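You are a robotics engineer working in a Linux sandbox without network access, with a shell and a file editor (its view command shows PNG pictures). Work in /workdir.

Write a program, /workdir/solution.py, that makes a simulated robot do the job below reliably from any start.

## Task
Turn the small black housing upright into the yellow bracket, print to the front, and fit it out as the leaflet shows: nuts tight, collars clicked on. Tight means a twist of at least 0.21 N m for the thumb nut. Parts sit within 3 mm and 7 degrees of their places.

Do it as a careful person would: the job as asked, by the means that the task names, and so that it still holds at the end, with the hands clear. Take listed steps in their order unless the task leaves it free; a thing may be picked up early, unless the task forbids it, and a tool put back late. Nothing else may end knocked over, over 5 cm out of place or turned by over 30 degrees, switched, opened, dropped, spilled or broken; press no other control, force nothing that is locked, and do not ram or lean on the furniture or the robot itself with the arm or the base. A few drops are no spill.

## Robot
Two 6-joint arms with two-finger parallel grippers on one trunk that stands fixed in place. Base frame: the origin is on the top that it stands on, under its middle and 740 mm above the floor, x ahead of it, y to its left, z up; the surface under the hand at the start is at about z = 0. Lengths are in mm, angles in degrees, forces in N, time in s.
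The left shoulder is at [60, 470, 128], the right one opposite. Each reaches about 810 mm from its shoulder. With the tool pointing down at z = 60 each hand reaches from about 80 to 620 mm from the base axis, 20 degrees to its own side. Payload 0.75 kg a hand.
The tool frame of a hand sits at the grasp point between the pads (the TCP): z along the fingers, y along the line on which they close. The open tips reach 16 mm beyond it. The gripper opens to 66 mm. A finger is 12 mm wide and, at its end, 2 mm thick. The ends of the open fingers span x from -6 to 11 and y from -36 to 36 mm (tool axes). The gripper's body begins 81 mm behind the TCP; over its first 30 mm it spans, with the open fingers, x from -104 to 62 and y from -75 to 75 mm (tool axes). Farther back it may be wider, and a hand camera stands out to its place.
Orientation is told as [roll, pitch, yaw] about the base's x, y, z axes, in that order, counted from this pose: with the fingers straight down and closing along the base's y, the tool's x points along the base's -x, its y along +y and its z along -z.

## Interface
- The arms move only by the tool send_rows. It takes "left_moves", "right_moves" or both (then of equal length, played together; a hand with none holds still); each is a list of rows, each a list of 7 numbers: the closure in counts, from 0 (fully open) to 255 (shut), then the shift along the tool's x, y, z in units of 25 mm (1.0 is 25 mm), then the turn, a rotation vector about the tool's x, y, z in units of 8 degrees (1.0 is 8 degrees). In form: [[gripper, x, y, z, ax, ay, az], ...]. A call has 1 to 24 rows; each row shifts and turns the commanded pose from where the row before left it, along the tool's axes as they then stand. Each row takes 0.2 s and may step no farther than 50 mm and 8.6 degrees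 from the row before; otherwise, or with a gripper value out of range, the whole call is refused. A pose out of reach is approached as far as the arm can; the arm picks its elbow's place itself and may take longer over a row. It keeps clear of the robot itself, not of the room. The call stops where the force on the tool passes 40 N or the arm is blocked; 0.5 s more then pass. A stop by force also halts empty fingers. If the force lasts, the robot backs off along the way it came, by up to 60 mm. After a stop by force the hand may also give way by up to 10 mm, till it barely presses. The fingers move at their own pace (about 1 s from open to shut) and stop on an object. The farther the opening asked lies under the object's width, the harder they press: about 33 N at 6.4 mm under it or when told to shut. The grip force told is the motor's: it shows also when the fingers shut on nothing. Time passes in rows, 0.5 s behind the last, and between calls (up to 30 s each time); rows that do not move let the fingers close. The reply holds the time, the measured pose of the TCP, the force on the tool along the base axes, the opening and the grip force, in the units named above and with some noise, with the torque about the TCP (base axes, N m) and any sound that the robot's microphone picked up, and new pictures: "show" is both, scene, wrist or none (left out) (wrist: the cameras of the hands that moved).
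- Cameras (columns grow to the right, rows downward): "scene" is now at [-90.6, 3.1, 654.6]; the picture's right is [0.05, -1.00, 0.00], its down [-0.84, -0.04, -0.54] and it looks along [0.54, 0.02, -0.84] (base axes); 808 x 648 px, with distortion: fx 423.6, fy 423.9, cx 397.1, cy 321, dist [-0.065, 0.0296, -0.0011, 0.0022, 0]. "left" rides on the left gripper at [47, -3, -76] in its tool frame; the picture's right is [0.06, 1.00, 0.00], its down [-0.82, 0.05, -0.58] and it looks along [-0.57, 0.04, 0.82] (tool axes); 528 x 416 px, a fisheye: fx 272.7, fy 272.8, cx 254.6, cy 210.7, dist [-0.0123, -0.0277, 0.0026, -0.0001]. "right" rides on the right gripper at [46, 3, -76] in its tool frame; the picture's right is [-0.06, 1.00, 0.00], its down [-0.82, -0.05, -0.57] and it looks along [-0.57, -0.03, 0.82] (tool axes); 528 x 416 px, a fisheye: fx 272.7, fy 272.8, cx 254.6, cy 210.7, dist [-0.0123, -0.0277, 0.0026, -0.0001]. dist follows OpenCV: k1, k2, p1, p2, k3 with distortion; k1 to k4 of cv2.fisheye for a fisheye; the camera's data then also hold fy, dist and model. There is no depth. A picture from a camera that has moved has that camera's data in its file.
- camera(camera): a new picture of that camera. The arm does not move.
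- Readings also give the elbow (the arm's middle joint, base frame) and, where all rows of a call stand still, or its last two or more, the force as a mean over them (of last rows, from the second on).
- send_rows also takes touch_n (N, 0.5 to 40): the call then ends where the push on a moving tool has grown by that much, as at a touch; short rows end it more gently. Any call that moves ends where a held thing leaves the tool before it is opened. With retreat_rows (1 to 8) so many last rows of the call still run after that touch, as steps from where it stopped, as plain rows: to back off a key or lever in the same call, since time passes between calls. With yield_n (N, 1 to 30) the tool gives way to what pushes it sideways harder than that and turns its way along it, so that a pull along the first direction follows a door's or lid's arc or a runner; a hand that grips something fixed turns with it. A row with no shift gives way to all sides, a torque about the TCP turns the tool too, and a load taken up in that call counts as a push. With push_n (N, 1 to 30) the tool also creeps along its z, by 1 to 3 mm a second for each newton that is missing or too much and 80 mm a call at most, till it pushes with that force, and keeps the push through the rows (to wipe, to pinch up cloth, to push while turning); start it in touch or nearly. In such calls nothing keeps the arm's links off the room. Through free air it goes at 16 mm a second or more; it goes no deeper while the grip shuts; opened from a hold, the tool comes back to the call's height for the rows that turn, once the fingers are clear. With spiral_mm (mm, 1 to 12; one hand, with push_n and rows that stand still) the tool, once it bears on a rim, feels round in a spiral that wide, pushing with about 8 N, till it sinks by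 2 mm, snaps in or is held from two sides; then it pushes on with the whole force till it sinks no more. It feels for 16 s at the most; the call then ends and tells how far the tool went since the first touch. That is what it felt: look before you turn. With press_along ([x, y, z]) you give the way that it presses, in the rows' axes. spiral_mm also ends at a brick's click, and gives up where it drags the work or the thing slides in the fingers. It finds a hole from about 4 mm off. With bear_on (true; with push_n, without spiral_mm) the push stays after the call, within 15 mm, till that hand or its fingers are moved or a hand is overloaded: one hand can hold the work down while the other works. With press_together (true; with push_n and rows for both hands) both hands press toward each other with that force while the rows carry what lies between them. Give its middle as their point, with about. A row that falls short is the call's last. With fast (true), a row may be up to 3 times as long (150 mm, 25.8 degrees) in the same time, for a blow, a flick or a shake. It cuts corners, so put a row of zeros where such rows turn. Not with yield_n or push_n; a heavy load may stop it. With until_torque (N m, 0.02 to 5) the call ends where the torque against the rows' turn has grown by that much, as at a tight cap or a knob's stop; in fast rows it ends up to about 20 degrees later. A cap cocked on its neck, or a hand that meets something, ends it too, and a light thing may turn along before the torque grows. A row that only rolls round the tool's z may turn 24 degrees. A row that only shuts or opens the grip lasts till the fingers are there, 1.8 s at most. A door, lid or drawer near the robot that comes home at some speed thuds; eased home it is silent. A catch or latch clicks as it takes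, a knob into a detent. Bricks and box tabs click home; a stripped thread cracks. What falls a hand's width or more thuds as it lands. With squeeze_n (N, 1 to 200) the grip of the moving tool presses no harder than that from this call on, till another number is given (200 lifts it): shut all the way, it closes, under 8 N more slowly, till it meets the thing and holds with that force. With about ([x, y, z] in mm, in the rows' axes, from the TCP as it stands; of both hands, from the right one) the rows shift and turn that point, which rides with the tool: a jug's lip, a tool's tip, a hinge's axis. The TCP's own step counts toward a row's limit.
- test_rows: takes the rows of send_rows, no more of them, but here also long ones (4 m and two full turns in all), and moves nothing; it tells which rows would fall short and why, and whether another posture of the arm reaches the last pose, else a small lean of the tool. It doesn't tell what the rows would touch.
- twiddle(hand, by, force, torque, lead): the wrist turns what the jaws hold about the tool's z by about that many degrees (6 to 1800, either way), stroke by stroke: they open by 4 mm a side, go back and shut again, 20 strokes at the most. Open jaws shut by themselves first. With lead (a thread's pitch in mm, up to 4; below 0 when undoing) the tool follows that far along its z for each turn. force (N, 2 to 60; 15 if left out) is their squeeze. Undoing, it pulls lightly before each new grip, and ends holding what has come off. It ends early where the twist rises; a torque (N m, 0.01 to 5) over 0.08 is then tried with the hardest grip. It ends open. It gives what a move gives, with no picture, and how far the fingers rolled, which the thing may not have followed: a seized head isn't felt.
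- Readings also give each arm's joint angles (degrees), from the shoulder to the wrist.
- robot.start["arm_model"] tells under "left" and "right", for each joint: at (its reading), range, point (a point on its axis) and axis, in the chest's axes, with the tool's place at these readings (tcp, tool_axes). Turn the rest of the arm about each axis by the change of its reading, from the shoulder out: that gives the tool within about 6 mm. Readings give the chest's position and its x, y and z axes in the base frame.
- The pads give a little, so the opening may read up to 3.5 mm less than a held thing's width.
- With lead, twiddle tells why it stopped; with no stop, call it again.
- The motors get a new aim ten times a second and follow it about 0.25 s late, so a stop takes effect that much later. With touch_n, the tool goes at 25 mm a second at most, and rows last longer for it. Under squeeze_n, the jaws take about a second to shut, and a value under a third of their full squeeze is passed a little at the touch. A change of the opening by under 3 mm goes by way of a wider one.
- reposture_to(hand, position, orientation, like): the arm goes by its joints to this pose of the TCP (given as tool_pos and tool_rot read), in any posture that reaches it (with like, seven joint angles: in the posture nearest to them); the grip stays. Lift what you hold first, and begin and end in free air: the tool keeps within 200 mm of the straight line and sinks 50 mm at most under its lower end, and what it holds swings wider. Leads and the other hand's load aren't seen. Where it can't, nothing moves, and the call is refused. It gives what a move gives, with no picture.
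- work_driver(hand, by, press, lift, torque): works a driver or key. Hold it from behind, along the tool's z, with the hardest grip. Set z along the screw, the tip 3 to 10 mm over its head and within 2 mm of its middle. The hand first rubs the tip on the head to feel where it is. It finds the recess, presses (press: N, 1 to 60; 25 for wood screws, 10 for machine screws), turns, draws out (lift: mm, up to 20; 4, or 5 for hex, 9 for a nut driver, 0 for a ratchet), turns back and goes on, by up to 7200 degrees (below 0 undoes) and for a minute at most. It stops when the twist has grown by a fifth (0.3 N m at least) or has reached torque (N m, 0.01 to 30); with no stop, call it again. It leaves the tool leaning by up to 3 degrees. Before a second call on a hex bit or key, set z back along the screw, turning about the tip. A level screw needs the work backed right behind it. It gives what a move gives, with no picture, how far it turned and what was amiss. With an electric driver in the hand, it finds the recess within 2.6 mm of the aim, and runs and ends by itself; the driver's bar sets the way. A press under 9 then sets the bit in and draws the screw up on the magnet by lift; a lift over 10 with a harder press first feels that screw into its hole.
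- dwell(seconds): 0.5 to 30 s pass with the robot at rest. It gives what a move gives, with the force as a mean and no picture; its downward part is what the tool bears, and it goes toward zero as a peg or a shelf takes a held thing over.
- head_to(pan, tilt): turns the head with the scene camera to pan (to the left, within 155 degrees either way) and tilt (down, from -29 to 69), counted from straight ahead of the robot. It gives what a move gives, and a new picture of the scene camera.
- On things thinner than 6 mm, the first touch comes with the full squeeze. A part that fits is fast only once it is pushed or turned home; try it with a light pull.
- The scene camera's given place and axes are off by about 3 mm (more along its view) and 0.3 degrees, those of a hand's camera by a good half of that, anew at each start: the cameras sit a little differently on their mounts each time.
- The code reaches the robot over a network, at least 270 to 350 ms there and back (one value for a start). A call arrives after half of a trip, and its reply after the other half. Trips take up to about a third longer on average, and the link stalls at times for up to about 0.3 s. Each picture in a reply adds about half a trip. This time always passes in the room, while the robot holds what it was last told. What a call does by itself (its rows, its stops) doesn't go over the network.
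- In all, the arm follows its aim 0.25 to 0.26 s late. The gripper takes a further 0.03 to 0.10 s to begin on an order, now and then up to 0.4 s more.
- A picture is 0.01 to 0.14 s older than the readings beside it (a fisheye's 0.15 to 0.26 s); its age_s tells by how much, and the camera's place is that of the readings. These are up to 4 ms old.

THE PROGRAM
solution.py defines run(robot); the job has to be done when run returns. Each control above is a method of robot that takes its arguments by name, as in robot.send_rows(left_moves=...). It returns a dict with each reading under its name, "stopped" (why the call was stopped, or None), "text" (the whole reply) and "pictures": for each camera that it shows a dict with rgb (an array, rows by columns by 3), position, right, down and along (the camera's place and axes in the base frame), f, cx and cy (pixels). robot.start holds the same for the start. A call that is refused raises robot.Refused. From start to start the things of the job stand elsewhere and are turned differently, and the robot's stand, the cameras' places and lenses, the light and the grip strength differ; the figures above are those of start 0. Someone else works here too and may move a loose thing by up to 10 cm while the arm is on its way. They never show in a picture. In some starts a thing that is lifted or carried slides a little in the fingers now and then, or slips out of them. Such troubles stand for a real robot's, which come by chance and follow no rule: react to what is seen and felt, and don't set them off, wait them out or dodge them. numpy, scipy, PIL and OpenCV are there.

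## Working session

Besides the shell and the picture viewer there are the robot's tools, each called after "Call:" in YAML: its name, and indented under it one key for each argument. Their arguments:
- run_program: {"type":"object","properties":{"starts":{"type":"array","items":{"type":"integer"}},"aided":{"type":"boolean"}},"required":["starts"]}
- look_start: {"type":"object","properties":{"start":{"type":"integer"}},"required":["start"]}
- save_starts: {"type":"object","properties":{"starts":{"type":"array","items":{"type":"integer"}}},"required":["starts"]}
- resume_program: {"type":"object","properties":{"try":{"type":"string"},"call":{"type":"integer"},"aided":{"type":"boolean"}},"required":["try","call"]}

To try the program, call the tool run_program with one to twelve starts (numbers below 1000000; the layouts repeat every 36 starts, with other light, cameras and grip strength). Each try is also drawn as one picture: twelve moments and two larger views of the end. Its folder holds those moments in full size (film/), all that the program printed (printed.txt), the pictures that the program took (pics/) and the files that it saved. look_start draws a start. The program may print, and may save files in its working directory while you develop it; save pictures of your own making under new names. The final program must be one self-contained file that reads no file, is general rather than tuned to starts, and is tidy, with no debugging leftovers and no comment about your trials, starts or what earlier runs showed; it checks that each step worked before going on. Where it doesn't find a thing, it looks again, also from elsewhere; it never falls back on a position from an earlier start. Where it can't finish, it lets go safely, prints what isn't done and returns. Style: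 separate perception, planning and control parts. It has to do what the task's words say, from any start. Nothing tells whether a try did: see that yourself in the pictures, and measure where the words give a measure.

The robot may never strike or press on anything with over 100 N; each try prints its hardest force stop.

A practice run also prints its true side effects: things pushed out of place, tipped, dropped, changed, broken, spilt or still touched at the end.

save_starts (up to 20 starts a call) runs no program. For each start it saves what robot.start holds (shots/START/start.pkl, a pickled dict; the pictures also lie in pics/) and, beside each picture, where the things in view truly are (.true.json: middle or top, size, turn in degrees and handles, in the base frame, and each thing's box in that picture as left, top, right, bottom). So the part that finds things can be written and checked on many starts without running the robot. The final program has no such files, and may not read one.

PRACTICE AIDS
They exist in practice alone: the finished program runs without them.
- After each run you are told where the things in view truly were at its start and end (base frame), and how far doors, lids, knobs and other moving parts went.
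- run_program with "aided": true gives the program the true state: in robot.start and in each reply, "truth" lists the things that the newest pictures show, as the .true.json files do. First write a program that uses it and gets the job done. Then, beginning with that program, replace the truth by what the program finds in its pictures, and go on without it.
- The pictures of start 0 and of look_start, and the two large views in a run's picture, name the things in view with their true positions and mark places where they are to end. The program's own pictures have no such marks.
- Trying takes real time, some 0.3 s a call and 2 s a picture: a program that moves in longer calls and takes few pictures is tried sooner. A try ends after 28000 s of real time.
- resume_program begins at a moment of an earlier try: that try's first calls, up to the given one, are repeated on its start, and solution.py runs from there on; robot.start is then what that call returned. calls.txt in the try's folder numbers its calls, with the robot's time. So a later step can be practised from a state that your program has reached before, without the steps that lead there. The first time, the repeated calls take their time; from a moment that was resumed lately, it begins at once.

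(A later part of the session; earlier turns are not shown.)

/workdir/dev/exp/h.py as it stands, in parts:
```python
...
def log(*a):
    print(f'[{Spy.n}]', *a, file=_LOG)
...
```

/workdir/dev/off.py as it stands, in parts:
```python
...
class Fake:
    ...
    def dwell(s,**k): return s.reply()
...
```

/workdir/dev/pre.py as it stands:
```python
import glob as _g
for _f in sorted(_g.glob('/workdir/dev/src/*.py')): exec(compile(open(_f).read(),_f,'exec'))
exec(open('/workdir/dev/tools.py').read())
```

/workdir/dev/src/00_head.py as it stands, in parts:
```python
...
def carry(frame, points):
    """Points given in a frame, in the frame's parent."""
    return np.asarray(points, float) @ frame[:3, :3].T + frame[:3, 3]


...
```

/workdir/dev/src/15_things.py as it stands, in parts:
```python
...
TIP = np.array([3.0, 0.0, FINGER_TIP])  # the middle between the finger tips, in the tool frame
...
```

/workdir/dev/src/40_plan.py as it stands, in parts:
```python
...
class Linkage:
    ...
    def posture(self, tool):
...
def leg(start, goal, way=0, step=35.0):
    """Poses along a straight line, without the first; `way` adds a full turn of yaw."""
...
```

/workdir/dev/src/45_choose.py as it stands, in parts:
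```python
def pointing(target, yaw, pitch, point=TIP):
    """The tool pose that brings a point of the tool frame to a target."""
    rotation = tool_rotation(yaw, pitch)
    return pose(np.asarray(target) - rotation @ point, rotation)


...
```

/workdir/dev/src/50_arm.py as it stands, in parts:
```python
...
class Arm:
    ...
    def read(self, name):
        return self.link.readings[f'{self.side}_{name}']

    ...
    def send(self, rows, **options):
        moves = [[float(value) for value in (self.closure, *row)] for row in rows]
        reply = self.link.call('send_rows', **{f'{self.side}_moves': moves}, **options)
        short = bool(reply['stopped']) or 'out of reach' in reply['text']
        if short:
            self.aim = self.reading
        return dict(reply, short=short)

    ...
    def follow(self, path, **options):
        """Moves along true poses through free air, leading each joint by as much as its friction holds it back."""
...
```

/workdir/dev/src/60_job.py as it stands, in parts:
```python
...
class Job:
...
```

```bash
cd /workdir/dev; cat src/20_vision.py src/25_locate.py src/30_calib.py
```

```text
# ======================================================================================
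# Perception
# ======================================================================================

def tone(rgb):
    """Brightness, redness and yellowness."""
    r, g, b = np.moveaxis(np.asarray(rgb, np.float32), -1, 0)
    total = (r + g + b + 30) / 3
    return np.stack([total / 300, (r - g) / total, (0.3 * r + 0.7 * g - b) / total], -1)


PAINT = np.array(list(COLOURS.values()), float)
SHINY = [SURFACE['steel'], SURFACE['steel side'], SURFACE['brass']]


class Picture:
    """A camera picture with its lens and its pose."""

    def __init__(self, data):
        self.rgb = np.asarray(data['rgb'])
        left, _, right = np.linalg.svd(np.column_stack([data['right'], data['down'], data['along']]))
        self.pose = pose(data['position'], left @ right)
        self.focal = np.array([data['f'], data.get('fy', data['f'])])
        self.middle = np.array([data['cx'], data['cy']])
        self.k = np.r_[data.get('dist', ()), np.zeros(5)]
        self.fisheye = data.get('model') == 'fisheye'
        self.smooth = cv2.GaussianBlur(self.rgb.astype(np.float32), (0, 0), 0.6)
        self.tone = tone(self.smooth)

    def project(self, points):
        local = carry(inverse(self.pose), points)
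        k = self.k
        if self.fisheye:
            off_axis = np.hypot(local[..., 0], local[..., 1]) + 1e-9
            angle = np.minimum(np.arctan2(off_axis, local[..., 2]), 1.5)
            return local[..., :2] * (angle * self._bulge(angle) / off_axis)[..., None] * self.focal + self.middle
        return self._distort(local[..., :2] / np.maximum(local[..., 2:], 1.0)) * self.focal + self.middle

    def _bulge(self, angle):
        return np.polyval([*self.k[3::-1], 1.0], angle ** 2)

    def _distort(self, flat):
        k1, k2, p1, p2, k3 = self.k[:5]
        x, y = flat[..., 0], flat[..., 1]
        r2 = x * x + y * y
        gain = 1 + r2 * (k1 + r2 * (k2 + r2 * k3))
        return np.stack([x * gain + 2 * p1 * x * y + p2 * (r2 + 2 * x * x),
                         y * gain + p1 * (r2 + 2 * y * y) + 2 * p2 * x * y], -1)

    def rays(self, pixels):
        seen = (np.asarray(pixels, float) - self.middle) / self.focal
        if self.fisheye:
            radius = np.linalg.norm(seen, axis=-1, keepdims=True) + 1e-9
            angle = radius
            for _ in range(12):
                angle = np.minimum(radius / self._bulge(angle), 1.5)
            local = np.concatenate([seen / radius * np.sin(angle), np.cos(angle)], -1)
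        else:
            flat = seen
            for _ in range(8):
                flat = flat + seen - self._distort(flat)
            local = unit(np.concatenate([flat, np.ones_like(flat[..., :1])], -1))
        return local @ self.pose[:3, :3].T

    def on_plane(self, pixels, height):
        rays, eye = self.rays(pixels), self.pose[:3, 3]
        return eye + rays * ((height - eye[2]) / rays[..., 2:])

    def shows(self, pixels, margin=4):
        height, width = self.rgb.shape[:2]
        inside = np.all((pixels > margin) & (pixels < np.array([width, height]) - 1 - margin), -1)
        if self.fisheye:
            inside &= np.linalg.norm((pixels - self.middle) / self.focal, axis=-1) < 0.92
        return inside

    @staticmethod
    def sample(image, pixels):
        grid = np.asarray(pixels, np.float32)
        return cv2.remap(image, grid[..., 0], grid[..., 1], cv2.INTER_LINEAR, borderMode=cv2.BORDER_REPLICATE)


def surfaces_met(eye, rays, bodies):
    """The surface that each ray meets first, and the index of its body (-1 for the table)."""
    depth = np.full(len(rays), np.inf)
    surface = np.full(len(rays), SURFACE['table'])
    owner = np.full(len(rays), -1)
    for number, (shape, frame) in enumerate(bodies):
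        origin, local = carry(inverse(frame), eye), rays @ frame[:3, :3]
        for solid in shape.solids:
            index, distance, met = solid.cast(origin, local)
            nearer = distance < depth[index]
            index = index[nearer]
            depth[index], surface[index], owner[index] = distance[nearer], met[nearer], number
    return surface, owner


@dataclass
class Outline:
    """Edge points that should be visible, with their picture normals and the change of tone across them."""
    points: np.ndarray
    normals: np.ndarray
    change: np.ndarray  # direction in which the tone changes across the edge
    gauge: np.ndarray   # weights of red, green and blue that measure this change, 1 when in full
    shiny: np.ndarray   # whether one side is metal, which may be the brighter or the darker
    body: np.ndarray


def visible_outline(picture, bodies, others, clear=3.0):
    """The edges of `bodies` that part two different surfaces, as far as no other body hides them."""
    points = np.vstack([carry(frame, shape.points) for shape, frame in bodies])
    tangents = np.vstack([shape.tangents @ frame[:3, :3].T for shape, frame in bodies])
    body = np.concatenate([np.full(len(shape.points), n) for n, (shape, _) in enumerate(bodies)])
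    pixels = picture.project(points)
    along = picture.project(points + 0.5 * tangents) - pixels
    normals = unit(along) @ np.array([[0.0, 1.0], [-1.0, 0.0]])
    eye, everything = picture.pose[:3, 3], list(bodies) + list(others)

    def probe(index, offsets):
        spots = pixels[index] + np.multiply.outer(offsets, normals[index])
        surface, owner = surfaces_met(eye, picture.rays(spots.reshape(-1, 2)), everything)
        return surface.reshape(len(offsets), -1), owner.reshape(len(offsets), -1)

    keep = np.flatnonzero(picture.shows(pixels) & (np.linalg.norm(along, axis=1) > 0.05))
    close, owner = probe(keep, [-0.03, 0.03])
    parts = (close[0] != close[1]) & np.any(owner == body[keep], 0)
    keep, close = keep[parts], close[:, parts]
    wide, _ = probe(keep, [-1.2, 1.2, -clear, clear])
    plain = np.all(wide[:2] == close, 0)
    plain &= np.all(wide != SURFACE['finger'], 0) | np.any(close == SURFACE['finger'], 0) & (clear == 0)
    keep, close = keep[plain], close[:, plain]
    change = tone(PAINT[close[1]]) - tone(PAINT[close[0]])
    shiny = np.isin(close, SHINY).any(0) & (np.abs(change[:, 0]) < 0.2)
    change[shiny, 0] = 0.12
    middle = PAINT[close].mean(0)
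    gauge = np.einsum('nkc,nc->nk', tone(middle[:, None] + np.eye(3)) - tone(middle)[:, None], unit(change))
    gauge /= np.linalg.norm(change, axis=1, keepdims=True) + 0.1
    return Outline(points[keep], normals[keep], unit(change), gauge, shiny, body[keep])


def edge_strength(picture, outline, spots, span, pick=slice(None)):
    """How much the picture changes at `spots` (point, trial, 2) in the way that each edge should; 1 is in full."""
    def across(image, distance):
        step = distance * outline.normals[pick, None, :]
        return picture.sample(image, spots + step) - picture.sample(image, spots - step)

    shiny = outline.shiny[pick]
    amount = np.einsum('ntc,nc->nt', across(picture.smooth, span), outline.gauge[pick])
    seen = across(picture.tone, max(span, 1.6))
    darker = np.minimum(across(picture.tone[..., 0], span), 0) * shiny[:, None]
    amount -= 1800 * darker * outline.gauge[pick].mean(1, keepdims=True).clip(0)
    seen[shiny, :, 0] = np.abs(seen[shiny, :, 0])
    agreement = np.einsum('ntc,nc->nt', unit(seen), outline.change[pick])
    return np.maximum(amount, 0) * np.clip(2.5 * agreement - 0.75, 0, 1)


def best_shift(picture, outline, reach):
    """The shift of the whole outline, in pixels, that lays it best on the picture's edges."""
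    pick = np.linspace(0, len(outline.points) - 1, min(len(outline.points), 160)).astype(int)
    steps = np.arange(-reach, reach + 0.1, 2.0 if reach > 12 else 1.0)
    shifts = np.stack(np.meshgrid(steps, steps), -1).reshape(-1, 2)
    strength = edge_strength(picture, outline, picture.project(outline.points[pick])[:, None, :] + shifts, 2.5, pick)
    score = (strength / (strength + 0.3)).mean(0)
    return shifts[np.argmax(score * (1 - 0.15 * (shifts ** 2).sum(1) / reach ** 2))]


def nearest_edges(picture, pixels, outline, reach):
    """For each outline point, the offset of its edge along the normal and that edge's weight."""
    offsets = np.arange(-reach - 0.5, reach + 0.6, 0.5)
    spots = pixels[:, None, :] + offsets[:, None] * outline.normals[:, None, :]
    strength = edge_strength(picture, outline, spots, 0.9)
    before, here, after = strength[:, :-2], strength[:, 1:-1], strength[:, 2:]
    quality = ((here >= before) & (here > after)) * here ** 2 / (here ** 2 + 0.1 ** 2)
    best = np.argmax(quality * np.abs(here) ** 0.4 * np.exp(-0.4 * (offsets[1:-1] / reach) ** 2), 1)
    row = np.arange(len(best))
    before, here, after = before[row, best], here[row, best], after[row, best]
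    fine = 0.25 * (after - before) / np.maximum(2 * here - before - after, 1e-6)
    return offsets[1:-1][best] + np.clip(fine, -0.25, 0.25), quality[row, best]


@dataclass
class Fit:
    motion: np.ndarray       # takes the bodies from where they were thought to be to where they are seen
    score: float             # share of the expected edges that the picture shows
    count: int               # number of expected edge points
    information: np.ndarray  # what the edges tell of the shift and turn about the pivot
    evidence: np.ndarray     # the information times the shift and turn that the edges alone would give
    step: np.ndarray         # the motion as a shift and a turn about the pivot


def fit_edges(picture, bodies, others, pivot, spread, search=0, reaches=(6, 4, 2.5, 2), clear=3.0, depth_doubt=0.0):
    """Moves the bodies, as one, onto their edges in the picture.

    `spread` is the prior uncertainty (deviations or a covariance) of the shift and turn about `pivot`,
    `search` how many pixels off the bodies may be at first, and `depth_doubt` how well at best their
    apparent size tells their distance.
    """
    pivot = np.asarray(pivot, float)
    sight = np.r_[depth_doubt * unit(pivot - picture.pose[:3, 3]), 0, 0, 0]
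    spread = np.asarray(spread, float)
    prior = np.linalg.inv(spread if spread.ndim == 2 else np.diag(spread ** 2))
    step, information, score, count = np.zeros(6), np.zeros((6, 6)), 0.0, 0

    def pixels_and_slopes(points):
        here = picture.project(carry(nudge(step, pivot), points))
        return here, np.stack([(picture.project(carry(nudge(step + 0.01 * axis, pivot), points)) - here) / 0.01
                               for axis in np.eye(6)], -1)

    for reach in ([None] if search else []) + list(reaches):
        motion = nudge(step, pivot)
        outline = visible_outline(picture, [(shape, motion @ frame) for shape, frame in bodies], others, clear)
        count = len(outline.points)
        if count < 10:
            return Fit(motion, 0.0, count, np.zeros((6, 6)), np.zeros(6), step)
        points = carry(inverse(motion), outline.points)
        pixels, slopes = pixels_and_slopes(points)
        if reach is None:
            slopes = slopes.reshape(-1, 6)
            wanted = np.tile(best_shift(picture, outline, search), count)
            step = step + np.linalg.solve(slopes.T @ slopes / count + prior, slopes.T @ wanted / count)
            continue
        offsets, quality = nearest_edges(picture, pixels, outline, reach)
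        slopes = np.einsum('nc,ncp->np', outline.normals, slopes)
        change = np.zeros(6)
        for width in np.geomspace(reach, max(0.6, reach / 5), 6):
            weights = quality / (1 + ((offsets - slopes @ change) / width) ** 2) ** 2
            weights *= min(1.0, 100 / count) / max(0.5, width) ** 2
            information = slopes.T @ (weights[:, None] * slopes)
            change = np.linalg.solve(information + prior, slopes.T @ (weights * offsets) - prior @ step)
        step = step + change
        score = float(np.mean(np.minimum(1, 2 * quality) * (np.abs(offsets - slopes @ change) < 1.2)))
    soften = np.linalg.inv(np.eye(6) + information @ np.outer(sight, sight))
    information, evidence = soften @ information, soften @ (information + prior) @ step
    step = np.linalg.solve(information + prior, evidence)
    return Fit(nudge(step, pivot), score, count, information, evidence, step)


def fit_resting(picture, thing, others):
    """Fits a thing that rests on the table; its height is left a little free, for the camera's is not sure."""
    turning = 0.01 if thing.kind.round and thing.pose[2, 2] > 0.9 else 3.0
    return fit_edges(picture, [thing.body], others, thing.pose[:3, 3], [6, 6, 1.5, 0.3, 0.3, turning], search=18,
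                     depth_doubt=1.5 * thing.kind.depth_doubt)


def fit_held(picture, kind, in_hand, others):
    """Fits a thing between the fingers, where it may have slid along them or turned about their line."""
    axes = np.kron(np.eye(2), picture.tool[:3, :3])
    for spread in ([1.0, 0.3, 1.0, 0.5, 1.5, 0.5], [3, 0.4, 4, 0.7, 6, 0.7]):
        fit = fit_edges(picture, [(kind.shape, picture.tool @ in_hand)], others, carry(picture.tool, TIP),
                        axes @ np.diag(np.square(spread)) @ axes.T, search=4 * spread[2], depth_doubt=kind.depth_doubt)
        if fit.score > 0.5 and np.linalg.norm(axes.T @ fit.step / spread) < 2.5:
            break
    return fit


def fit_tower(picture, housing, side, others):
    """Fits the top of the tower on one side of the housing, which has some play in the bracket."""
    mouth = TALL_MOUTH if side > 0 else SHORT_MOUTH
    return fit_edges(picture, [(HOUSING.shape.around(mouth, 36), housing.pose)], others, carry(housing.pose, mouth),
                     [1.5, 1.5, 0.3, 0.1, 0.1, 0.7], search=6, reaches=(3, 2.5, 2))


class PoseError:
    """Kalman filter for how far a tool truly lies from its reading.

    The error is linear in offsets, scale errors and sag of the joints, an offset of the whole arm and one of
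    the tool; the rest is a local term that fades with the distance from the last observation.
    """
    SPREAD = np.r_[0.8, 0.8, 1.0, 2.0, 2.0, 2.0,  [0.5] * 6,  0.2, 0.4, 0.3, 0.6,  3.0, 3.0, 2.0,  1.0, 1.0, 1.0, 0.5, 0.5, 0.5,
                   0.7, 0.7, 0.7, 0.15, 0.15, 0.15]
    USUAL_JOINTS = np.array([60.0, 20.0, 70.0, 0.0, 80.0, 0.0])

    def __init__(self, linkage):
        self.linkage = linkage
        self.state = np.zeros(len(self.SPREAD))
        self.covariance = np.diag(self.SPREAD ** 2)
        self.last_seen = pose()

    def _fading(self, reading):
        step = difference(reading, self.last_seen)
        return np.exp(-np.linalg.norm(step[:3]) / 150 - np.linalg.norm(step[3:]) / 90)

    def _terms(self, reading):
        posture, tcp = self.linkage.posture(reading), reading[:3, 3]
        joints = np.vstack([np.radians(np.cross(posture.axes, tcp - posture.points)).T, posture.axes.T])
        _, shoulder, elbow, wrist = posture.points[:4]
        weights = (((shoulder + elbow) / 2, 8, 1), ((elbow + wrist) / 2, 8, 2), (wrist + 0.35 * (tcp - wrist), 9, 4))
        torques = [sum(np.cross(place - posture.points[j], -weight * UP) @ posture.axes[j] / 1000
                       for place, weight, last in weights if j <= last) for j in range(1, 5)]
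        usual = self.USUAL_JOINTS * [-np.sign(shoulder[1]), 1, 1, 1, 1, 1]
        return np.hstack([joints, joints * np.radians(posture.joints - usual), joints[:, 1:5] * torques, np.eye(6)[:, :3],
                          np.kron(np.eye(2), reading[:3, :3]), np.eye(6)])

    def _carried_to(self, reading):
        keep = np.r_[np.ones(len(self.state) - 6), np.full(6, self._fading(reading))]
        return keep * self.state, self.covariance * np.outer(keep, keep) + np.diag((1 - keep ** 2) * self.SPREAD ** 2)

    def true(self, reading):
        return displaced(reading, self._terms(reading) @ self._carried_to(reading)[0])

    def reading(self, true):
        reading = true
        for _ in range(2):
            reading = displaced(reading, difference(true, self.true(reading)))
        return reading

    def doubt(self, reading):
        """Covariance of the true pose."""
        terms = self._terms(reading)
        return terms @ self._carried_to(reading)[1] @ terms.T

    def learn(self, reading, information, evidence, noise):
        """Takes in that the true pose lies off the estimate by x, where information @ x = evidence."""
        terms = self._terms(reading)
        state, covariance = self._carried_to(reading)
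        soften = np.linalg.inv(np.eye(6) + information @ np.diag(np.square(noise)))
        self.covariance = np.linalg.inv(np.linalg.inv(covariance) + terms.T @ soften @ information @ terms)
        self.state = state + self.covariance @ terms.T @ soften @ evidence
        self.last_seen = reading
```

```bash
cd /workdir/dev; cat src/40_plan.py src/45_choose.py src/47_bench.py
```

```text
# ======================================================================================
# Planning: reach, clearance and routes
# ======================================================================================

DOWN = np.diag([-1.0, 1.0, -1.0])


def tool_rotation(yaw, pitch=0.0, roll=0.0):
    """A negative pitch leans the wrist toward the camera's side."""
    return Rotation.from_euler('xyz', [roll, pitch, yaw], degrees=True).as_matrix() @ DOWN


def tool_angles(tool):
    """Yaw, pitch and roll of a tool pose."""
    return Rotation.from_matrix(tool[:3, :3] @ DOWN).as_euler('xyz', degrees=True)[::-1]


@dataclass
class Posture:
    joints: np.ndarray
    points: np.ndarray  # a point on each joint's axis
    axes: np.ndarray
    slack: float        # distance from the nearest limit of reach, in mm or degrees
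    tool: np.ndarray

    def bent(self, angles):
        """The tool's pose after each joint has turned on by its angle."""
        tool = self.tool
        for point, axis, angle in zip(self.points[::-1], self.axes[::-1], angles[::-1]):
            tool = nudge(np.r_[0, 0, 0, angle * axis], point) @ tool
        return tool


class Linkage:
    """Kinematics of one arm: a turntable, a shoulder, an elbow and a three-axis wrist."""

    def __init__(self, model, chest):
        points = np.array(model['point']) + chest
        self.shoulder = points[1]
        self.upper = np.linalg.norm(points[3] - points[1])
        self.fore = np.linalg.norm(points[5] - points[3])
        self.hand = np.linalg.norm(np.array(model['tcp']) + chest - points[5])
        self.crank = angle_between(points[3] - points[1], UP) - model['at'][1]
        self.limits = np.array(model['range'], float)[[0, 1, 3, 4, 5, 6]]
        self.limits[4, 0] = 8.0

    def posture(self, tool):
        wrist = tool[:3, 3] - self.hand * tool[:3, 2]
        span = wrist - self.shoulder
        length = np.linalg.norm(span)
        spare = self.upper + self.fore - 4 - length
        length = np.clip(length, 50, self.upper + self.fore - 0.1)
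        at_shoulder = np.degrees(np.arccos((self.upper ** 2 + length ** 2 - self.fore ** 2) / (2 * self.upper * length)))
        at_elbow = np.degrees(np.arccos((self.upper ** 2 + self.fore ** 2 - length ** 2) / (2 * self.upper * self.fore)))
        lean = angle_between(span, UP) - at_shoulder
        table = turn([0, 0, heading(span)])
        elbow = self.shoulder + table @ turn([0, lean, 0]) @ UP * self.upper
        forearm = table @ turn([0, lean + 90 - at_elbow, 0])
        z, y = forearm.T @ tool[:3, 2], forearm.T @ tool[:3, 1]
        roll, bend = np.degrees(np.arctan2(z[1], -z[2])), np.degrees(np.arccos(np.clip(z[0], -1, 1)))
        y = turn([0, -bend, 0]) @ turn([-roll, 0, 0]) @ y
        joints = np.array([heading(span), lean - self.crank, 180 - at_elbow + self.crank, roll, bend, heading(y[1:])])
        slack = min(spare, np.hypot(*span[:2]) / 2 - 45, *(joints - self.limits[:, 0]), *(self.limits[:, 1] - joints))
        axes = [UP, table[:, 1], table[:, 1], forearm[:, 0], forearm @ turn([roll, 0, 0])[:, 1], tool[:3, 2]]
        return Posture(joints, np.array([self.shoulder, self.shoulder, elbow, wrist, wrist, wrist]), np.array(axes), slack, tool)


def gripper_spheres(opening):
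    """Rows of x, y, z and radius in the tool frame that cover the gripper."""
    spheres = [(47, 0, -76, 14), (0, 0, -135, 38), (0, 0, -168, 38), (0, 0, -200, 38)]
    spheres += [(x, y, z, 12) for x in (-92, -66) for y in (-11, 11) for z in (-93, -115)]
    spheres += [(x * (1 - abs(y) / 150), y, -93, 12) for x in (-22, 22) for y in (-63, -42, -21, 0, 21, 42, 63)]
    for z, x0, x1, y0, y1 in ((15, -2, 8, 1, 2), (0, -8, 11, 2, 9), (-15, -14, 14, 3, 16), (-30, -19, 17, 4, 23),
                              (-45, -25, 20, 6, 30), (-65, -25, 25, 7, 36)):
        spheres += [(x, s * (opening / 2 + y), z, 0) for s in (-1, 1) for x in (x0, (x0 + x1) / 2, x1) for y in (y0, y1)]
    spheres = np.array(spheres, float)
    spheres[:, 3] += np.clip((FINGER_TIP - spheres[:, 2]) / 25, 0.1, 4)  # the farther from the tips, the less is known
    return spheres


class Surroundings:
    """What one arm has to keep clear of, with the gripper as it is and with what it holds."""

    def __init__(self, linkage, bodies, opening, load=None):
        self.linkage = linkage
        self.solids = [(solid, inverse(frame), carry(frame, solid.centre)) for shape, frame in bodies for solid in shape.solids
                       if np.ptp(solid.corners, axis=0).min() > 1]
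        self.spheres = gripper_spheres(opening)
        if load is not None:
            shape, frame = load
            points = carry(frame, shape.points[::max(1, len(shape.points) // 120)])
            self.spheres = np.vstack([self.spheres, np.c_[points, np.zeros(len(points))]])

    def clearance(self, tool, posture=None, enough=40.0, table=True):
        """Distance of the arm from everything, up to `enough`."""
        _, shoulder, elbow, wrist = (posture or self.linkage.posture(tool)).points[:4]
        share = np.linspace(0, 1, 9)[:, None]
        points = np.vstack([carry(tool, self.spheres[:, :3]), wrist + share * (elbow - wrist), elbow + share[:6] * (shoulder - elbow)])
        radii = np.r_[self.spheres[:, 3], np.full(15, 36.0)]
        heights = points[:, 2] - radii
        least = min(enough, heights.min() if table else heights[radii > 2].min())
        for solid, frame, centre in self.solids:
            near = np.linalg.norm(points - centre, axis=1) - radii < solid.radius + least
            if near.any():
                least = min(least, (solid.distance(carry(frame, points[near])) - radii[near]).min())
        return least

    def passable(self, path, margins):
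        """Whether the arm can follow the poses, and keep the margin that goes with each."""
        postures = []
        for tool in path:
            postures.append(self.linkage.posture(tool))
            if postures[-1].slack < -1 or len(postures) > 1 and np.abs(postures[-1].joints - postures[-2].joints).max() > 45:
                return False
        order = np.argsort(np.abs(np.arange(len(path)) - len(path) / 2))
        return all(self.clearance(path[i], postures[i], margins[i] + 1) >= margins[i] for i in order)


def leg(start, goal, way=0, step=35.0):
    """Poses along a straight line, without the first; `way` adds a full turn of yaw."""
    begin = tool_angles(start)
    change = wrapped(tool_angles(goal) - begin) + [360 * way, 0, 0]
    shift = goal[:3, 3] - start[:3, 3]
    count = int(max(1, np.ceil(np.linalg.norm(shift) / step), np.ceil(np.linalg.norm(change) / 7)))
    return [pose(start[:3, 3] + t * shift, tool_rotation(*(begin + t * change))) for t in np.arange(1, count + 1) / count]


def plan_route(surroundings, start, goal):
    """The shortest clear route that rises, crosses (by way of a third point if need be) and sinks."""
    ends = [surroundings.clearance(start), surroundings.clearance(goal)]
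    here, there = start[:3, 3], goal[:3, 3]
    inward = unit(surroundings.linkage.shoulder * [1, 1, 0] - (here + there) / 2 * [1, 1, 0])
    aside = np.cross(UP, unit((there - here) * [1, 1, 0]))
    long_way = -int(np.sign(wrapped(tool_angles(goal)[0] - tool_angles(start)[0])))
    options = [(rise + sink + 1.5 * np.linalg.norm(bow) + 200 * abs(way) + 0.2 * abs(here[2] + rise - there[2] - sink), rise, sink, bow, way)
               for rise in (0, 20, 45, 80, 120, 170, 230) for sink in (0, 20, 45, 80, 120, 170, 230)
               for bow in (np.zeros(3), 80 * inward, 90 * aside, -90 * aside, 180 * aside, -180 * aside)
               for way in (0, long_way)]
    options.sort(key=lambda option: option[0])
    for margin in (20.0, 8.0):
        for _, rise, sink, bow, way in options:
            top, over = shifted(start, rise * UP), shifted(goal, sink * UP)
            if min(surroundings.linkage.posture(top).slack, surroundings.linkage.posture(over).slack) < -1:
                continue
            across = leg(top, over, way, 35.0 if not bow.any() else 20.0)
            share = np.arange(1, len(across) + 1) / len(across)
            across = [shifted(tool, bow * np.sin(np.pi * t)) for tool, t in zip(across, share)]
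            up, down = leg(start, top) if rise else [], leg(over, goal, step=25.0) if sink else []
            margins = [min(margin, ends[0] - 1)] * len(up)
            margins += [min(margin, *(clear - 1 + 0.25 * np.linalg.norm(tool[:3, 3] - end) for clear, end in zip(ends, (here, there))))
                        for tool in across]
            margins += [min(margin, ends[1] - 1)] * len(down)
            if surroundings.passable([start] + up + across + down, [-np.inf] + margins):
                return up + across + down
    return None


def pointing(target, yaw, pitch, point=TIP):
    """The tool pose that brings a point of the tool frame to a target."""
    rotation = tool_rotation(yaw, pitch)
    return pose(np.asarray(target) - rotation @ point, rotation)


def leaning(tool, pivot, toward, angle):
    return nudge(np.r_[0, 0, 0, angle * np.cross(UP, toward)], pivot) @ tool


# Pitches of a grasp, each with the effort that it costs.
ANY_PITCH = {0: 0, -12: 0.5, 12: 1, -22: 2.5, 22: 3, -32: 5, 32: 6, -42: 10}
TURNING_PITCH = {-48: 0, 48: 2, -40: 2, 40: 4, -55: 4, 55: 4}


@dataclass
class Transfer:
    side: str
    grasp: np.ndarray  # the tool's pose in the thing's frame
    goal: np.ndarray   # the thing's pose at the end
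    effort: float


class Chooser:
    """Picks the arm and the grasp that take a thing from one pose to another."""

    def __init__(self, linkages, bodies, kind):
        self.kind = kind
        self.around = {(side, extra): Surroundings(linkage, bodies, min(FULL_OPENING, kind.width + extra))
                       for side, linkage in linkages.items() for extra in (8, 18)}
        self.known = {}

    def effort(self, side, tool, extra, lift):
        """How awkward it is to come down to a tool pose; infinite where it cannot be done."""
        key = (side, extra, lift, *np.round(tool[:3].ravel(), 1))
            self.known[key] = self._effort(self.around[side, extra], tool, lift)

    @staticmethod
    def _effort(around, tool, lift):
        tools = [tool, shifted(tool, lift * UP)]
        postures = [around.linkage.posture(each) for each in tools]
        slack = min(posture.slack for posture in postures)
        if slack < 4 or tool[2, 2] > -0.55:
            return np.inf
        clear = min(around.clearance(each, posture, 14, table=False) for each, posture in zip(tools, postures))
        if clear < 0:
            return np.inf
        *_, roll, bend, twist = np.abs(postures[0].joints)
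        return 30 / (clear + 1) + 0.4 * max(0, 25 - slack) + 0.03 * roll + 0.02 * twist + 0.4 * max(0, 35 - bend)

    def best(self, start, goal, pitches, lift):
        """The easiest transfer; `pitches` gives each allowed pitch of the grasp its own effort."""
        upright = start[2, 2] > 0.9
        yaws = range(0, 360, 15) if self.kind.round and upright else (0, 180)
        spins = range(0, 360, 15) if self.kind.round else (0,)
        best = None
        for side, (pitch, base), yaw in itertools.product(('left', 'right'), pitches.items(), yaws):
            if best and base >= best.effort:
                continue
            grasp = pointing(self.kind.grip, yaw, pitch)
            effort = base + self.effort(side, start @ grasp, 18, 45)
            if effort < (best.effort if best else np.inf):
                for end in (goal @ pose(rotation=turn(spin * UP)) for spin in spins):
                    total = effort + self.effort(side, end @ grasp, 8, lift)
                    if total < (best.effort if best else np.inf):
                        best = Transfer(side, grasp, end, total)
        return best

    def spots(self, start, goal, sides):
        """Free places on the table, the handiest first."""
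        grid = np.array([(x, y, 12.0) for x in range(30, 500, 20) for y in range(-400, 401, 20)])
        around = self.around[sides[0], 8]
        room = np.min([solid.distance(carry(frame, grid)) for solid, frame, _ in around.solids], 0) - self.kind.radius
        headroom = np.min([solid.distance(carry(frame, grid + 108 * UP)) for solid, frame, _ in around.solids], 0)
        cost = 0.3 * np.maximum(0, 50 - room) + 0.15 * np.maximum(0, 120 - headroom)
        cost += 0.01 * sum(np.linalg.norm(grid - end[:3, 3], axis=1) for end in (start, goal))
        for side, easy in zip(sides, (540, 480)):
            reach = np.linalg.norm(grid[:, :2] - self.around[side, 8].linkage.shoulder[:2], axis=1)
            cost += 0.1 * np.maximum(0, reach - easy) + 0.1 * np.maximum(0, 270 - reach)
        cost[room < 18] = np.inf
        while np.isfinite(cost.min()):
            best = grid[np.argmin(cost)]
            cost[np.linalg.norm(grid - best, axis=1) < 45] = np.inf
            yield pose(best * [1, 1, 0])

    def easiest_side(self, frame, pitches, lift):
        """The arm that best gets at a thing in this pose, or None."""
        yaws = range(0, 360, 15) if self.kind.round and frame[2, 2] > 0.9 else (0, 180)
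        effort, side = min((base + self.effort(side, frame @ pointing(self.kind.grip, yaw, pitch), 18 if lift == 45 else 8, lift), side)
                           for side in ('left', 'right') for pitch, base in pitches.items() for yaw in yaws)
        return side if np.isfinite(effort) else None

    def plan(self, start, goal, pitches, lift):
        """The transfers that lead to the goal: one, or two with a stop on the table. Empty if there are none."""
        upright = start[2, 2] > 0.9
        direct = self.best(start, goal, pitches, lift) if upright else None
        if direct and direct.effort < 28:
            return [direct]
        plans = [[direct]] if direct else []
        first_pitches = ANY_PITCH if upright else TURNING_PITCH
        sides = self.easiest_side(start, first_pitches, 45), self.easiest_side(goal, pitches, lift)
        for spot in itertools.islice(self.spots(start, goal, sides), 12) if all(sides) else ():
            for stop in [spot @ pose(rotation=turn(yaw * UP)) for yaw in ((0,) if self.kind.round else range(0, 360, 30))]:
                second = self.best(stop, goal, pitches, lift)
                first = second and self.best(start, stop, first_pitches, 30)
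                if first:
                    plans.append([first, second])
            if len(plans) > 2:
                break
        return min(plans, key=lambda plan: sum(transfer.effort + 8 for transfer in plan), default=[])


def plan_strokes(surroundings, grip, outward):
    """The tool pose from which the last joint can turn a nut farthest, and by how much.

    The hand leans `outward` where the housing leaves too little room.
    """
    options = []
    for lean in (0, 3, 5, 7):
        tools = [leaning(pointing(grip, yaw, 0, FINGER_TIP * UP), grip, outward, lean) for yaw in range(360, 0, -6)]
        postures = [surroundings.linkage.posture(tool) for tool in tools]
        free = [posture.slack > 3 and surroundings.clearance(tool, posture, 5) > 2 for tool, posture in zip(tools, postures)]
        for first in np.flatnonzero(free):
            count = 0
            while count < 28 and free[(first + count + 1) % 60]:
                count += 1
            middle = postures[first].joints[5] + 3 * count
            options.append((6 * count - 5 * lean - 0.01 * abs(middle), first, tools[first], 6.0 * count))
    return max(options, key=lambda option: option[:2])[2:] if options else (None, 0.0)


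@dataclass(eq=False)
class Step:
    """One part to be fitted."""
    name: str
    kind: Kind
    place: np.ndarray     # the pose in which the hand leaves it, in the frame of the bracket or the housing
    entry: float          # how far above that it first meets what it goes into or onto
    within: float         # how near it has to get before the hand may let go
    on_housing: bool = False
    snug: bool = False    # whether it has so little play that it has to be tipped in
    point: tuple = (0, 0, 0)  # the point of the part that has to be lined up best
    pitches: dict = field(default_factory=lambda: ANY_PITCH)
    aside: tuple = (0, 0, 0)  # how far the part keeps to the side, in its own frame, until it is nearly down


def assembly_steps():
    """The leaflet's steps in their order."""
    sides = (('right', -1), ('left', 1))
    towers = (('short', SHORT_MOUTH), ('tall', TALL_MOUTH))
    steps = [Step('housing', HOUSING, pose(POCKET_FLOOR * UP), WALL_TOP - POCKET_FLOOR, 4, pitches={-10: 0, 0: 1, -20: 2, 10: 3, -30: 5})]
    steps += [Step(f'{name} toe clamp', CLAMP, pose([0, s * (STUD_Y - CLAMP_HOLE + 0.5), PEDESTAL_TOP], turn(90 * s * UP)),
                   STUD_TOP - PEDESTAL_TOP, 2, point=(CLAMP_HOLE, 0, 0), aside=(6, 0, 0)) for name, s in sides]
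    steps += [Step(f'{name} thumb nut', NUT, pose([0, s * STUD_Y, STUD_TOP - 9.5]), 9.5, 3) for name, s in sides]
    steps += [Step('spring', SPRING, pose(TALL_MOUTH - 32 * UP), 32, 12, on_housing=True),
              Step('slider', SLIDER, pose(TALL_MOUTH - 7.5 * UP), 7.5, 2, on_housing=True, snug=True)]
    steps += [Step(f'{name} spout', SPOUT, pose(mouth - 14 * UP), 14, 2, on_housing=True, snug=True) for name, mouth in towers]
    steps += [Step(f'{name} collar', COLLAR, pose(mouth - 12 * UP), 48, 8, on_housing=True) for name, mouth in towers]
    return steps


class Bench:
    """What is known of the things on the table."""

    def __init__(self, robot):
        self.robot = robot
        self.bracket = None
        self.leaflet = None
        self.loose = []
        self.fitted = {}

    @property
    def housing(self):
        return self.fitted.get('housing')

    def landmarks(self):
        return [(BRACKET, self.bracket)]

    def clutter(self, *without):
        return [thing.body for thing in [*self.loose, *self.fitted.values()] if thing not in without]

    def bodies(self, *without):
        fixtures = [(self.robot, pose()), (BRACKET, self.bracket), (LEAFLET, self.leaflet)]
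        return [body for body in fixtures if body[1] is not None] + self.clutter(*without)

    def goal(self, step):
        return (self.housing.pose if step.on_housing else self.bracket) @ step.place

    def plan(self, step, linkages):
        """The loose part that is easiest to bring to a step's place, and the transfers for it."""
        options = [(thing, Chooser(linkages, self.bodies(thing), thing.kind).plan(thing.pose, self.goal(step), step.pitches, step.entry + 20))
                   for thing in self.loose if thing.kind is step.kind]
        return min((option for option in options if option[1]), default=(None, []),
                   key=lambda option: sum(transfer.effort + 8 for transfer in option[1]))


def parking_pose(linkage):
    """Out of the scene camera's and the other arm's way."""
    return pose(linkage.shoulder + [240, 0, 130], DOWN)


def calibration_views(surroundings, bracket):
    """Tool poses from which the hand's camera sees the bracket in different ways."""
    shoulder = surroundings.linkage.shoulder
    side, ahead = np.sign(shoulder[1]), heading(bracket[:3, 3] - shoulder)
    for yaw, pitch, back, along in ((0, -20, 170, 30), (55, -15, 120, 60), (-40, -35, 110, 0), (0, 0, 100, 80),
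                                    (-60, 0, 110, 90), (30, -30, 150, 30), (-20, -25, 130, 70), (20, -10, 140, 90)):
        view = pointing(carry(bracket, [0, along * side, 50]), ahead + yaw * side, pitch, TIP + [0, 0, back])
        if surroundings.linkage.posture(view).slack > 5 and surroundings.clearance(view) > 30:
            yield view
```

View /workdir/start0/pics/000_scene.png

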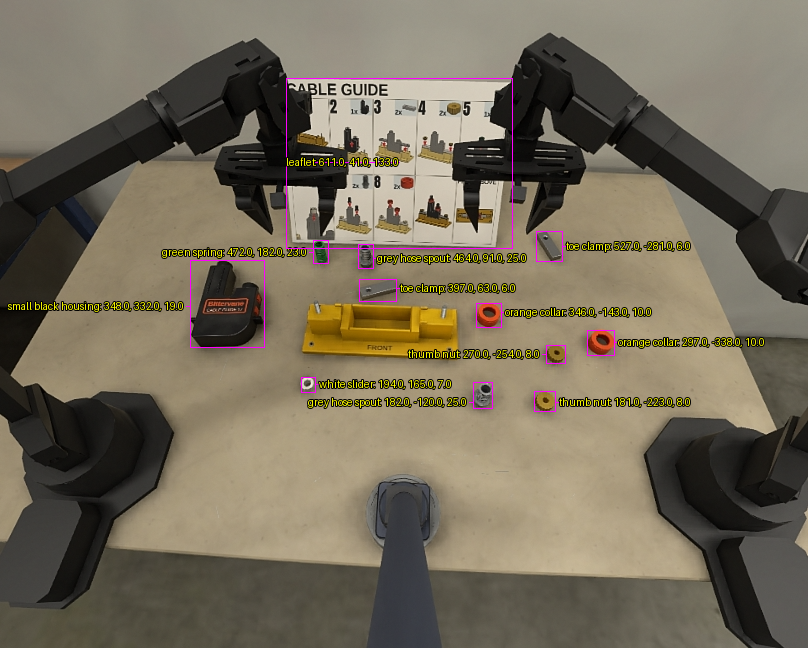

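```bash
cd /workdir/dev; cat off.py t22.py b.sh; sed -n 1,200p ../runs/018_start0/log.txt | tail -32 | cut -c1-260
```

```text
# offline: load solution.py's namespace, with a kinematic fake robot
import os,sys; os.makedirs('/tmp/off',exist_ok=True); os.chdir('/tmp/off'); open('log.txt','w')
exec(compile(open('/workdir/solution.py').read(),'/workdir/solution.py','exec'))
class Fake:
    Refused=ValueError
    def __init__(s,start,readings=None):
        s.start=start; s.r={k:v for k,v in (readings or start).items() if k!='pictures'}
        s.P={h:pose(s.r[h+'_tool_pos'],tool_rotation(*s.r[h+'_tool_rot'][::-1])) for h in('left','right')}
        s.M={h:inverse(pose(start[h+'_tool_pos'],tool_rotation(*start[h+'_tool_rot'][::-1])))@Picture(start['pictures'][h]).pose for h in s.P}
    def reply(s):
        for h,P in s.P.items(): s.r[h+'_tool_pos']=list(P[:3,3]); s.r[h+'_tool_rot']=list(tool_angles(P)[::-1])
        return dict(s.r,text='',stopped=None,pictures={})
    def send_rows(s,**k):
        for h in s.P:
            for r in k.get(h+'_moves',[]):
                assert 0<=r[0]<=255 and np.linalg.norm(r[1:4])<=2 and (np.linalg.norm(r[4:])<=8.6/8 or not any(r[1:6]) and abs(r[6])<=3),r
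                s.P[h]=s.P[h]@pose(np.array(r[1:4])*25,turn(np.array(r[4:])*8)); s.r[h+'_width']=max(s.w[h],66*(1-r[0]/255))
        return s.reply()
    def twiddle(s,**k): return s.reply()
    def dwell(s,**k): return s.reply()
    def camera(s,camera):
        p=dict(s.start['pictures'][camera])
        if camera!='scene':
            C=s.P[camera]@s.M[camera]; p.update(position=C[:3,3],right=C[:3,0],down=C[:3,1],along=C[:3,2],rgb=p['rgb']*0+128)
        return dict(text='',stopped=None,pictures={camera:p},truth=s.truth)
_fit=fit_edges
def fit_edges(p,bodies,*a,**k):
    if not p.fisheye: return _fit(p,bodies,*a,**k)
    return Fit(pose(),1.,100,np.eye(6)*10,np.zeros(6),np.zeros(6))
_sf=Arm.set_fingers
_pick=Job.pick
def pick(self,arm,thing,*a,**k):
    Fake.w[arm.side]=thing.kind.width; return _pick(self,arm,thing,*a,**k)
Job.pick=pick
Fake.w=dict(left=22,right=22)
def dry(st,cp=None):
    import json; Fake.truth=json.load(open(f'/workdir/shots/{st}/pics/000_scene.true.json'))['things']
    start=pickle.load(open(f'/workdir/shots/{st}/start.pkl','rb'))
    run(Fake(start,restore(cp,None).link.readings if cp else None))
def joint_play(p): return np.full(6,1e-4)
_sr=Fake.send_rows
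def send_rows(s,**k):
    r=_sr(s,**k)
    if 'push_n' in k:
        for h in s.P:
            if h+'_moves' in k: s.P[h]=shifted(s.P[h],-s.sink*UP)
        r=s.reply()
    if 'until_torque' in k and np.random.rand()<.3: r['stopped']='torque'
    return r
Fake.send_rows=send_rows; Fake.sink=6
exec(open('/workdir/dev/pre.py').read())
def samples(d):
    st=int(d.split('start')[1]); s=pickle.load(open(f'/workdir/shots/{st%36}/start.pkl','rb'))
    L={h:Linkage(s['arm_model'][h],np.array(s['chest position'])) for h in('left','right')}
    cmd={h:toolpose(s,h) for h in L}; q={h:L[h].posture(cmd[h]).joints for h in L}; R=[]
    for n,name,k,r in pickle.load(open(d+'/calls.pkl','rb'))['calls']:
        if name!='send_rows': continue
        if 'push_n' in k or r['stopped']: break
        for h in L:
            if h+'_moves' not in k: continue
            Q=[L[h].posture(cmd[h]).joints]
            for row in k[h+'_moves']: cmd[h]=cmd[h]@pose(np.array(row[1:4])*25,turn(np.array(row[4:])*8)); Q.append(L[h].posture(cmd[h]).joints)
            Q=np.array(Q); rd=toolpose(r,h); P=L[h].posture(rd); e=Q[-1]-P.joints
            # how far the command has run in its last direction
            run=np.zeros(6)
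            for j in range(6):
                dd=np.diff(Q[:,j])[::-1]; dd=dd[np.abs(dd)>1e-3]
                for x in dd:
                    if run[j]*x<0: break
                    run[j]+=x
            _,sh,el,wr=P.points[:4]; tcp=rd[:3,3]
            g=[sum(np.cross(p-P.points[j],-w*UP)@P.axes[j]/1000 for p,w,l in(((sh+el)/2,8,1),((el+wr)/2,8,2),(wr+.35*(tcp-wr),9,4)) if j<=l) for j in range(6)]
            R.append(dict(n=n,h=h,e=e,run=run,dq=P.joints-q[h],g=np.array(g),rest=not any(k[h+'_moves'][-1][1:]))); q[h]=P.joints
    return R
if __name__=='__main__':
  for d in sorted(glob.glob('/workdir/runs/018*')):
    R=samples(d)
    for h in('left','right'):
        print(d[-7:],h[0],end=' ')
        for j in(1,2):
            S=[r for r in R if r['h']==h and abs(r['run'][j])>3.5 and r['rest']]
            print('| j%d'%(j+1),' '.join('%s%.1f:%.1f'%('+' if r['run'][j]>0 else '-',r['g'][j],r['e'][j]) for r in S),end=' ')
        print()
#!/bin/bash
cd /workdir/dev; cat src/*.py exp/h.py "$@" > /workdir/solution.py; python3 -m py_compile /workdir/solution.py
[36] closed 41.2 [ 0.9  0.5  1.1  0.1 -0.3  0.1]
[40] localise 1.0 12 [-0.5 -0.7  0.6 -0.3 -0.  -0.1]
[40] load 0.7 203 [ 0.7 -0.4  0.3  0.  -0.6  0.3]
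[43]     send_rows {'push_n': 4, 'press_along': [0.7330363641028965, -0.0023183951636308276, 0.6801854996592259]} 
[43] down [ 1.5  1.9  2.1 -0.1 -0.4  0.4] [-1.6, -0.7, 3.5]
[46] PLAN housing [291.5 321.9   0. ] [('left', array([  0., -10.,   0.]), array([301.5,  49.6,  12. ]), 6)]
[49] localise 1.0 153 [ 0.9 -0.9  1.4 -0.   0.2 -0.2]
[49] measure housing 0.72 324 [ 0.1  0.8  0.4  0.1 -0.5  1.1]
[52] at grasp [-0.4 -0.5  0.5 -0.1  0.1 -0. ]
[54] closed 41.4 [ 0.  -0.3  0.6 -0.1 -0.  -0. ]
[58] localise 0.98 279 [-0.3  0.4 -0.5  0.   0.1  0.2]
[58] load 0.64 257 [-0.2 -0.7 -0.1  0.3  0.1  0.4]
[62] localise 0.99 270 [-0.   0.3 -0.1 -0.  -0.   0. ]
[62] load 0.74 257 [-0.1 -0.9 -0.2  0.  -0.   0.4]
[62] CHECKPOINT housing_over
[65]     send_rows {'push_n': 2.5, 'press_along': [0.16840177126138595, -0.004367931597737797, 0.985708762571169]} 
[65] feel 2.0 [-0.5 -0.7 34.4] F [3.1, -4.5, -1.4]
[66]     send_rows {'push_n': 2.5, 'press_along': [0.16833154099023961, -0.004439187726531117, 0.985720440043819]} 
[67] feel 2.0 [ 0.5 -3.5 23.7] F [-1.8, 3.8, -4.6]
[68]     send_rows {'push_n': 2.5, 'press_along': [0.16969264040496124, 0.009550006389619876, 0.9854507624282152]} 
[69] feel 2.0 [ 2.6 -5.  12.9] F [-1.7, 7.1, -1.9]
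[70]     send_rows {'push_n': 2.5, 'press_along': [0.17470785226526062, 0.009592753411460405, 0.984573585588628]} 
[70] feel 3.0 [ 4.9 -4.9 10.4] F [-0.4, 4.9, 4.1]
[71]     send_rows {'push_n': 2.5, 'press_along': [0.18163376048325705, 0.00628288459618056, 0.9833461762847618]} 
[71] feel 4.0 [ 6.6 -6.4 11.1] F [0.4, 3.2, 5.5]
[72]     send_rows {'push_n': 2.5, 'press_along': [0.18492639032047, 0.00801664490605211, 0.9827196770022932]} 
[72] feel 5.0 [ 6.6 -6.8 10.4] F [0.0, 2.0, 8.0]
[73]     send_rows {'push_n': 2.5, 'press_along': [0.17981712393526172, 0.009685367700954853, 0.9836523753807275]} 
[73] felt [ 8.3 -7.6 10.5] F [1.7, 0.9, 8.0]
[74] INSERTED housing False
[76] localise 0.98 238 [ 0.4 -0.2 -0.2  0.   0.2 -0. ]
[76] load 0.28 255 [-0.1 -0.  -0.8 -0.1  2.   0.2]
```

```bash
cd /workdir/dev; python3 t22.py 2>&1 | cut -c1-330; cat pre.py | head -30
```

```text
_start0 l | j2 +4.8:0.8 +5.9:0.6 +5.6:0.7 +6.5:0.6 +7.6:0.4 | j3 -4.1:-0.4 -3.9:-0.4 -3.8:-0.5 -3.9:-0.5 +3.1:0.4 +3.9:-0.0 
_start0 r | j2 +6.6:0.7 +7.3:0.9 | j3 -4.1:-0.4 -4.1:-0.2 
start11 l | j2 +6.7:0.9 +7.4:0.8 +7.7:0.6 | j3 -4.1:-0.7 -4.1:-0.9 +3.0:0.2 
start11 r | j2 +4.8:0.9 +5.9:0.8 +5.7:0.7 +6.5:0.8 | j3 -4.1:-0.8 -3.9:-0.4 -3.8:-0.6 -3.8:-0.6 
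start13 l | j2 +4.9:0.7 +5.9:1.2 +5.7:1.0 +6.6:0.7 +5.9:0.9 +6.0:0.9 | j3 -4.1:-0.1 -3.9:-0.8 -3.8:-0.5 -3.8:-0.0 +2.7:0.6 +3.9:-0.0 
start13 r | j2 +6.7:0.3 +7.4:0.4 | j3 -4.1:-0.3 -4.1:-0.3 
_start2 l | j2 +6.8:-0.0 -6.2:-1.9 +5.9:0.3 +6.9:0.1 +8.9:0.1 | j3 -4.1:-0.5 +4.1:0.0 -4.0:-0.9 -4.0:-0.6 -3.5:-0.3 
_start2 r | j2 +4.9:0.1 +6.0:0.6 +5.5:1.1 +6.5:0.7 | j3 -4.1:-0.7 -3.9:-0.7 -3.8:-0.9 -3.9:-0.5 
_start5 l | j2 +4.9:0.8 +5.9:0.8 +5.7:0.8 +6.6:0.7 +7.5:0.3 | j3 -4.1:-0.6 -3.9:-0.6 -3.8:-0.7 -3.8:-0.6 +3.1:1.0 +4.0:-0.0 
_start5 r | j2 +6.7:0.2 +7.5:0.4 | j3 -4.1:0.1 -4.1:-1.0 
_start8 l | j2 +4.8:0.9 +5.8:1.0 +5.6:0.9 +6.5:1.0 +8.0:0.8 | j3 -4.1:-0.6 -3.9:-0.9 -3.8:-0.7 -3.9:-0.6 -3.3:-0.9 
_start8 r | j2 +6.7:0.7 +6.0:1.0 +7.1:0.6 | j3 -4.1:-0.3 +4.1:0.2 -4.0:-0.4 
import glob as _g
for _f in sorted(_g.glob('/workdir/dev/src/*.py')): exec(compile(open(_f).read(),_f,'exec'))
exec(open('/workdir/dev/tools.py').read())
```

```bash
cd /workdir/dev; cat > exp/x13.py <<'E'
def experiment(robot):
    job = Job(robot); a = job.arms['left']
    def say(tag):
        P = a.linkage.posture(a.reading)
        log(tag, 'tip', carry(a.reading, TIP), 'q', np.round(P.joints[1:3], 2).tolist(), 'F', a.read('force'), 't', a.link.readings['t'])
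    def rows(dz, n=1, rest=2, **o):
        a.send([np.r_[0, 0, -dz / n / 25, 0, 0, 0]] * n + [np.zeros(6)] * rest, **o)
    a.closure = 255
    a.follow(leg(a.tool, pointing([210, 200, 150], 0, 0)), rest=2); say('high')
    log('aim', carry(a.aim, TIP))
    rows(-40, 2); say('down40'); rows(40, 2); say('up40'); rows(-40, 2); say('down40')
    rows(0, 1, 9, push_n=2.5); say('airpush')
    rows(0); say('rest'); rows(-5); say('down5'); rows(-5); say('down5'); rows(-30, 2); say('down30')
    for k in range(7): rows(0, 1, 14, push_n=2.5); say('push2.5')
    rows(0); say('rest'); robot.dwell(seconds=3); say('dwell')
    for k in range(6): rows(5); say('up5')
    for k in range(6): rows(-5); say('down5')
    for k in range(3): rows(0, 1, 9, push_n=15); say('push15')
    rows(0); say('rest')
    for k in range(8): rows(5); say('up5')
    for k in range(3): rows(-12, 2, 0, touch_n=3); say('touch3')
    for k in range(3): rows(-12, 2, 0, touch_n=3); say('touch3')
    for k in range(6): rows(5); say('up5')
E
./b.sh exp/x13.py
```

```text
(no output)
```

Call:
run_program:
  starts: [0]
  aided: true

```text
start 0: the program ran to its end; ended at 107 s after 54 calls; force stops 1, the hardest at 46 N; side effects: none; picture: runs/019_start0/film.png
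truly, at the start (base frame, mm): small black housing middle [348.0, 332.0, 19.0], turned -86.0 degrees; green spring middle [472.0, 182.0, 23.0], turned 52.0 degrees; white slider middle [194.0, 165.0, 7.0], turned -53.0 degrees; toe clamp middle [397.0, 63.0, 6.0], turned 110.0 degrees; grey hose spout middle [182.0, -120.0, 25.0], turned -46.0 degrees; toe clamp middle [527.0, -281.0, 6.0], turned 19.0 degrees; grey hose spout middle [464.0, 91.0, 25.0], turned 99.0 degrees; thumb nut middle [181.0, -223.0, 8.0], turned 100.0 degrees; orange collar middle [346.0, -143.0, 10.0], turned -87.0 degrees; thumb nut middle [270.0, -254.0, 8.0], turned 48.0 degrees; orange collar middle [297.0, -338.0, 10.0], turned -133.0 degrees; leaflet middle [611.0, 41.0, 133.0], turned -89.0 degrees
truly, at the end (base frame, mm): small black housing middle [348.0, 332.0, 19.0], turned -86.0 degrees; green spring middle [472.0, 182.0, 23.0], turned 52.0 degrees; white slider middle [194.0, 165.0, 7.0], turned -53.0 degrees; toe clamp middle [397.0, 63.0, 6.0], turned 110.0 degrees; grey hose spout middle [182.0, -120.0, 25.0], turned -46.0 degrees; toe clamp middle [527.0, -281.0, 6.0], turned 19.0 degrees; grey hose spout middle [464.0, 91.0, 25.0], turned 99.0 degrees; thumb nut middle [181.0, -223.0, 8.0], turned 100.0 degrees; orange collar middle [346.0, -143.0, 10.0], turned -87.0 degrees; thumb nut middle [270.0, -254.0, 8.0], turned 48.0 degrees; orange collar middle [297.0, -338.0, 10.0], turned -133.0 degrees; leaflet middle [611.0, 41.0, 133.0], turned -89.0 degrees
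```

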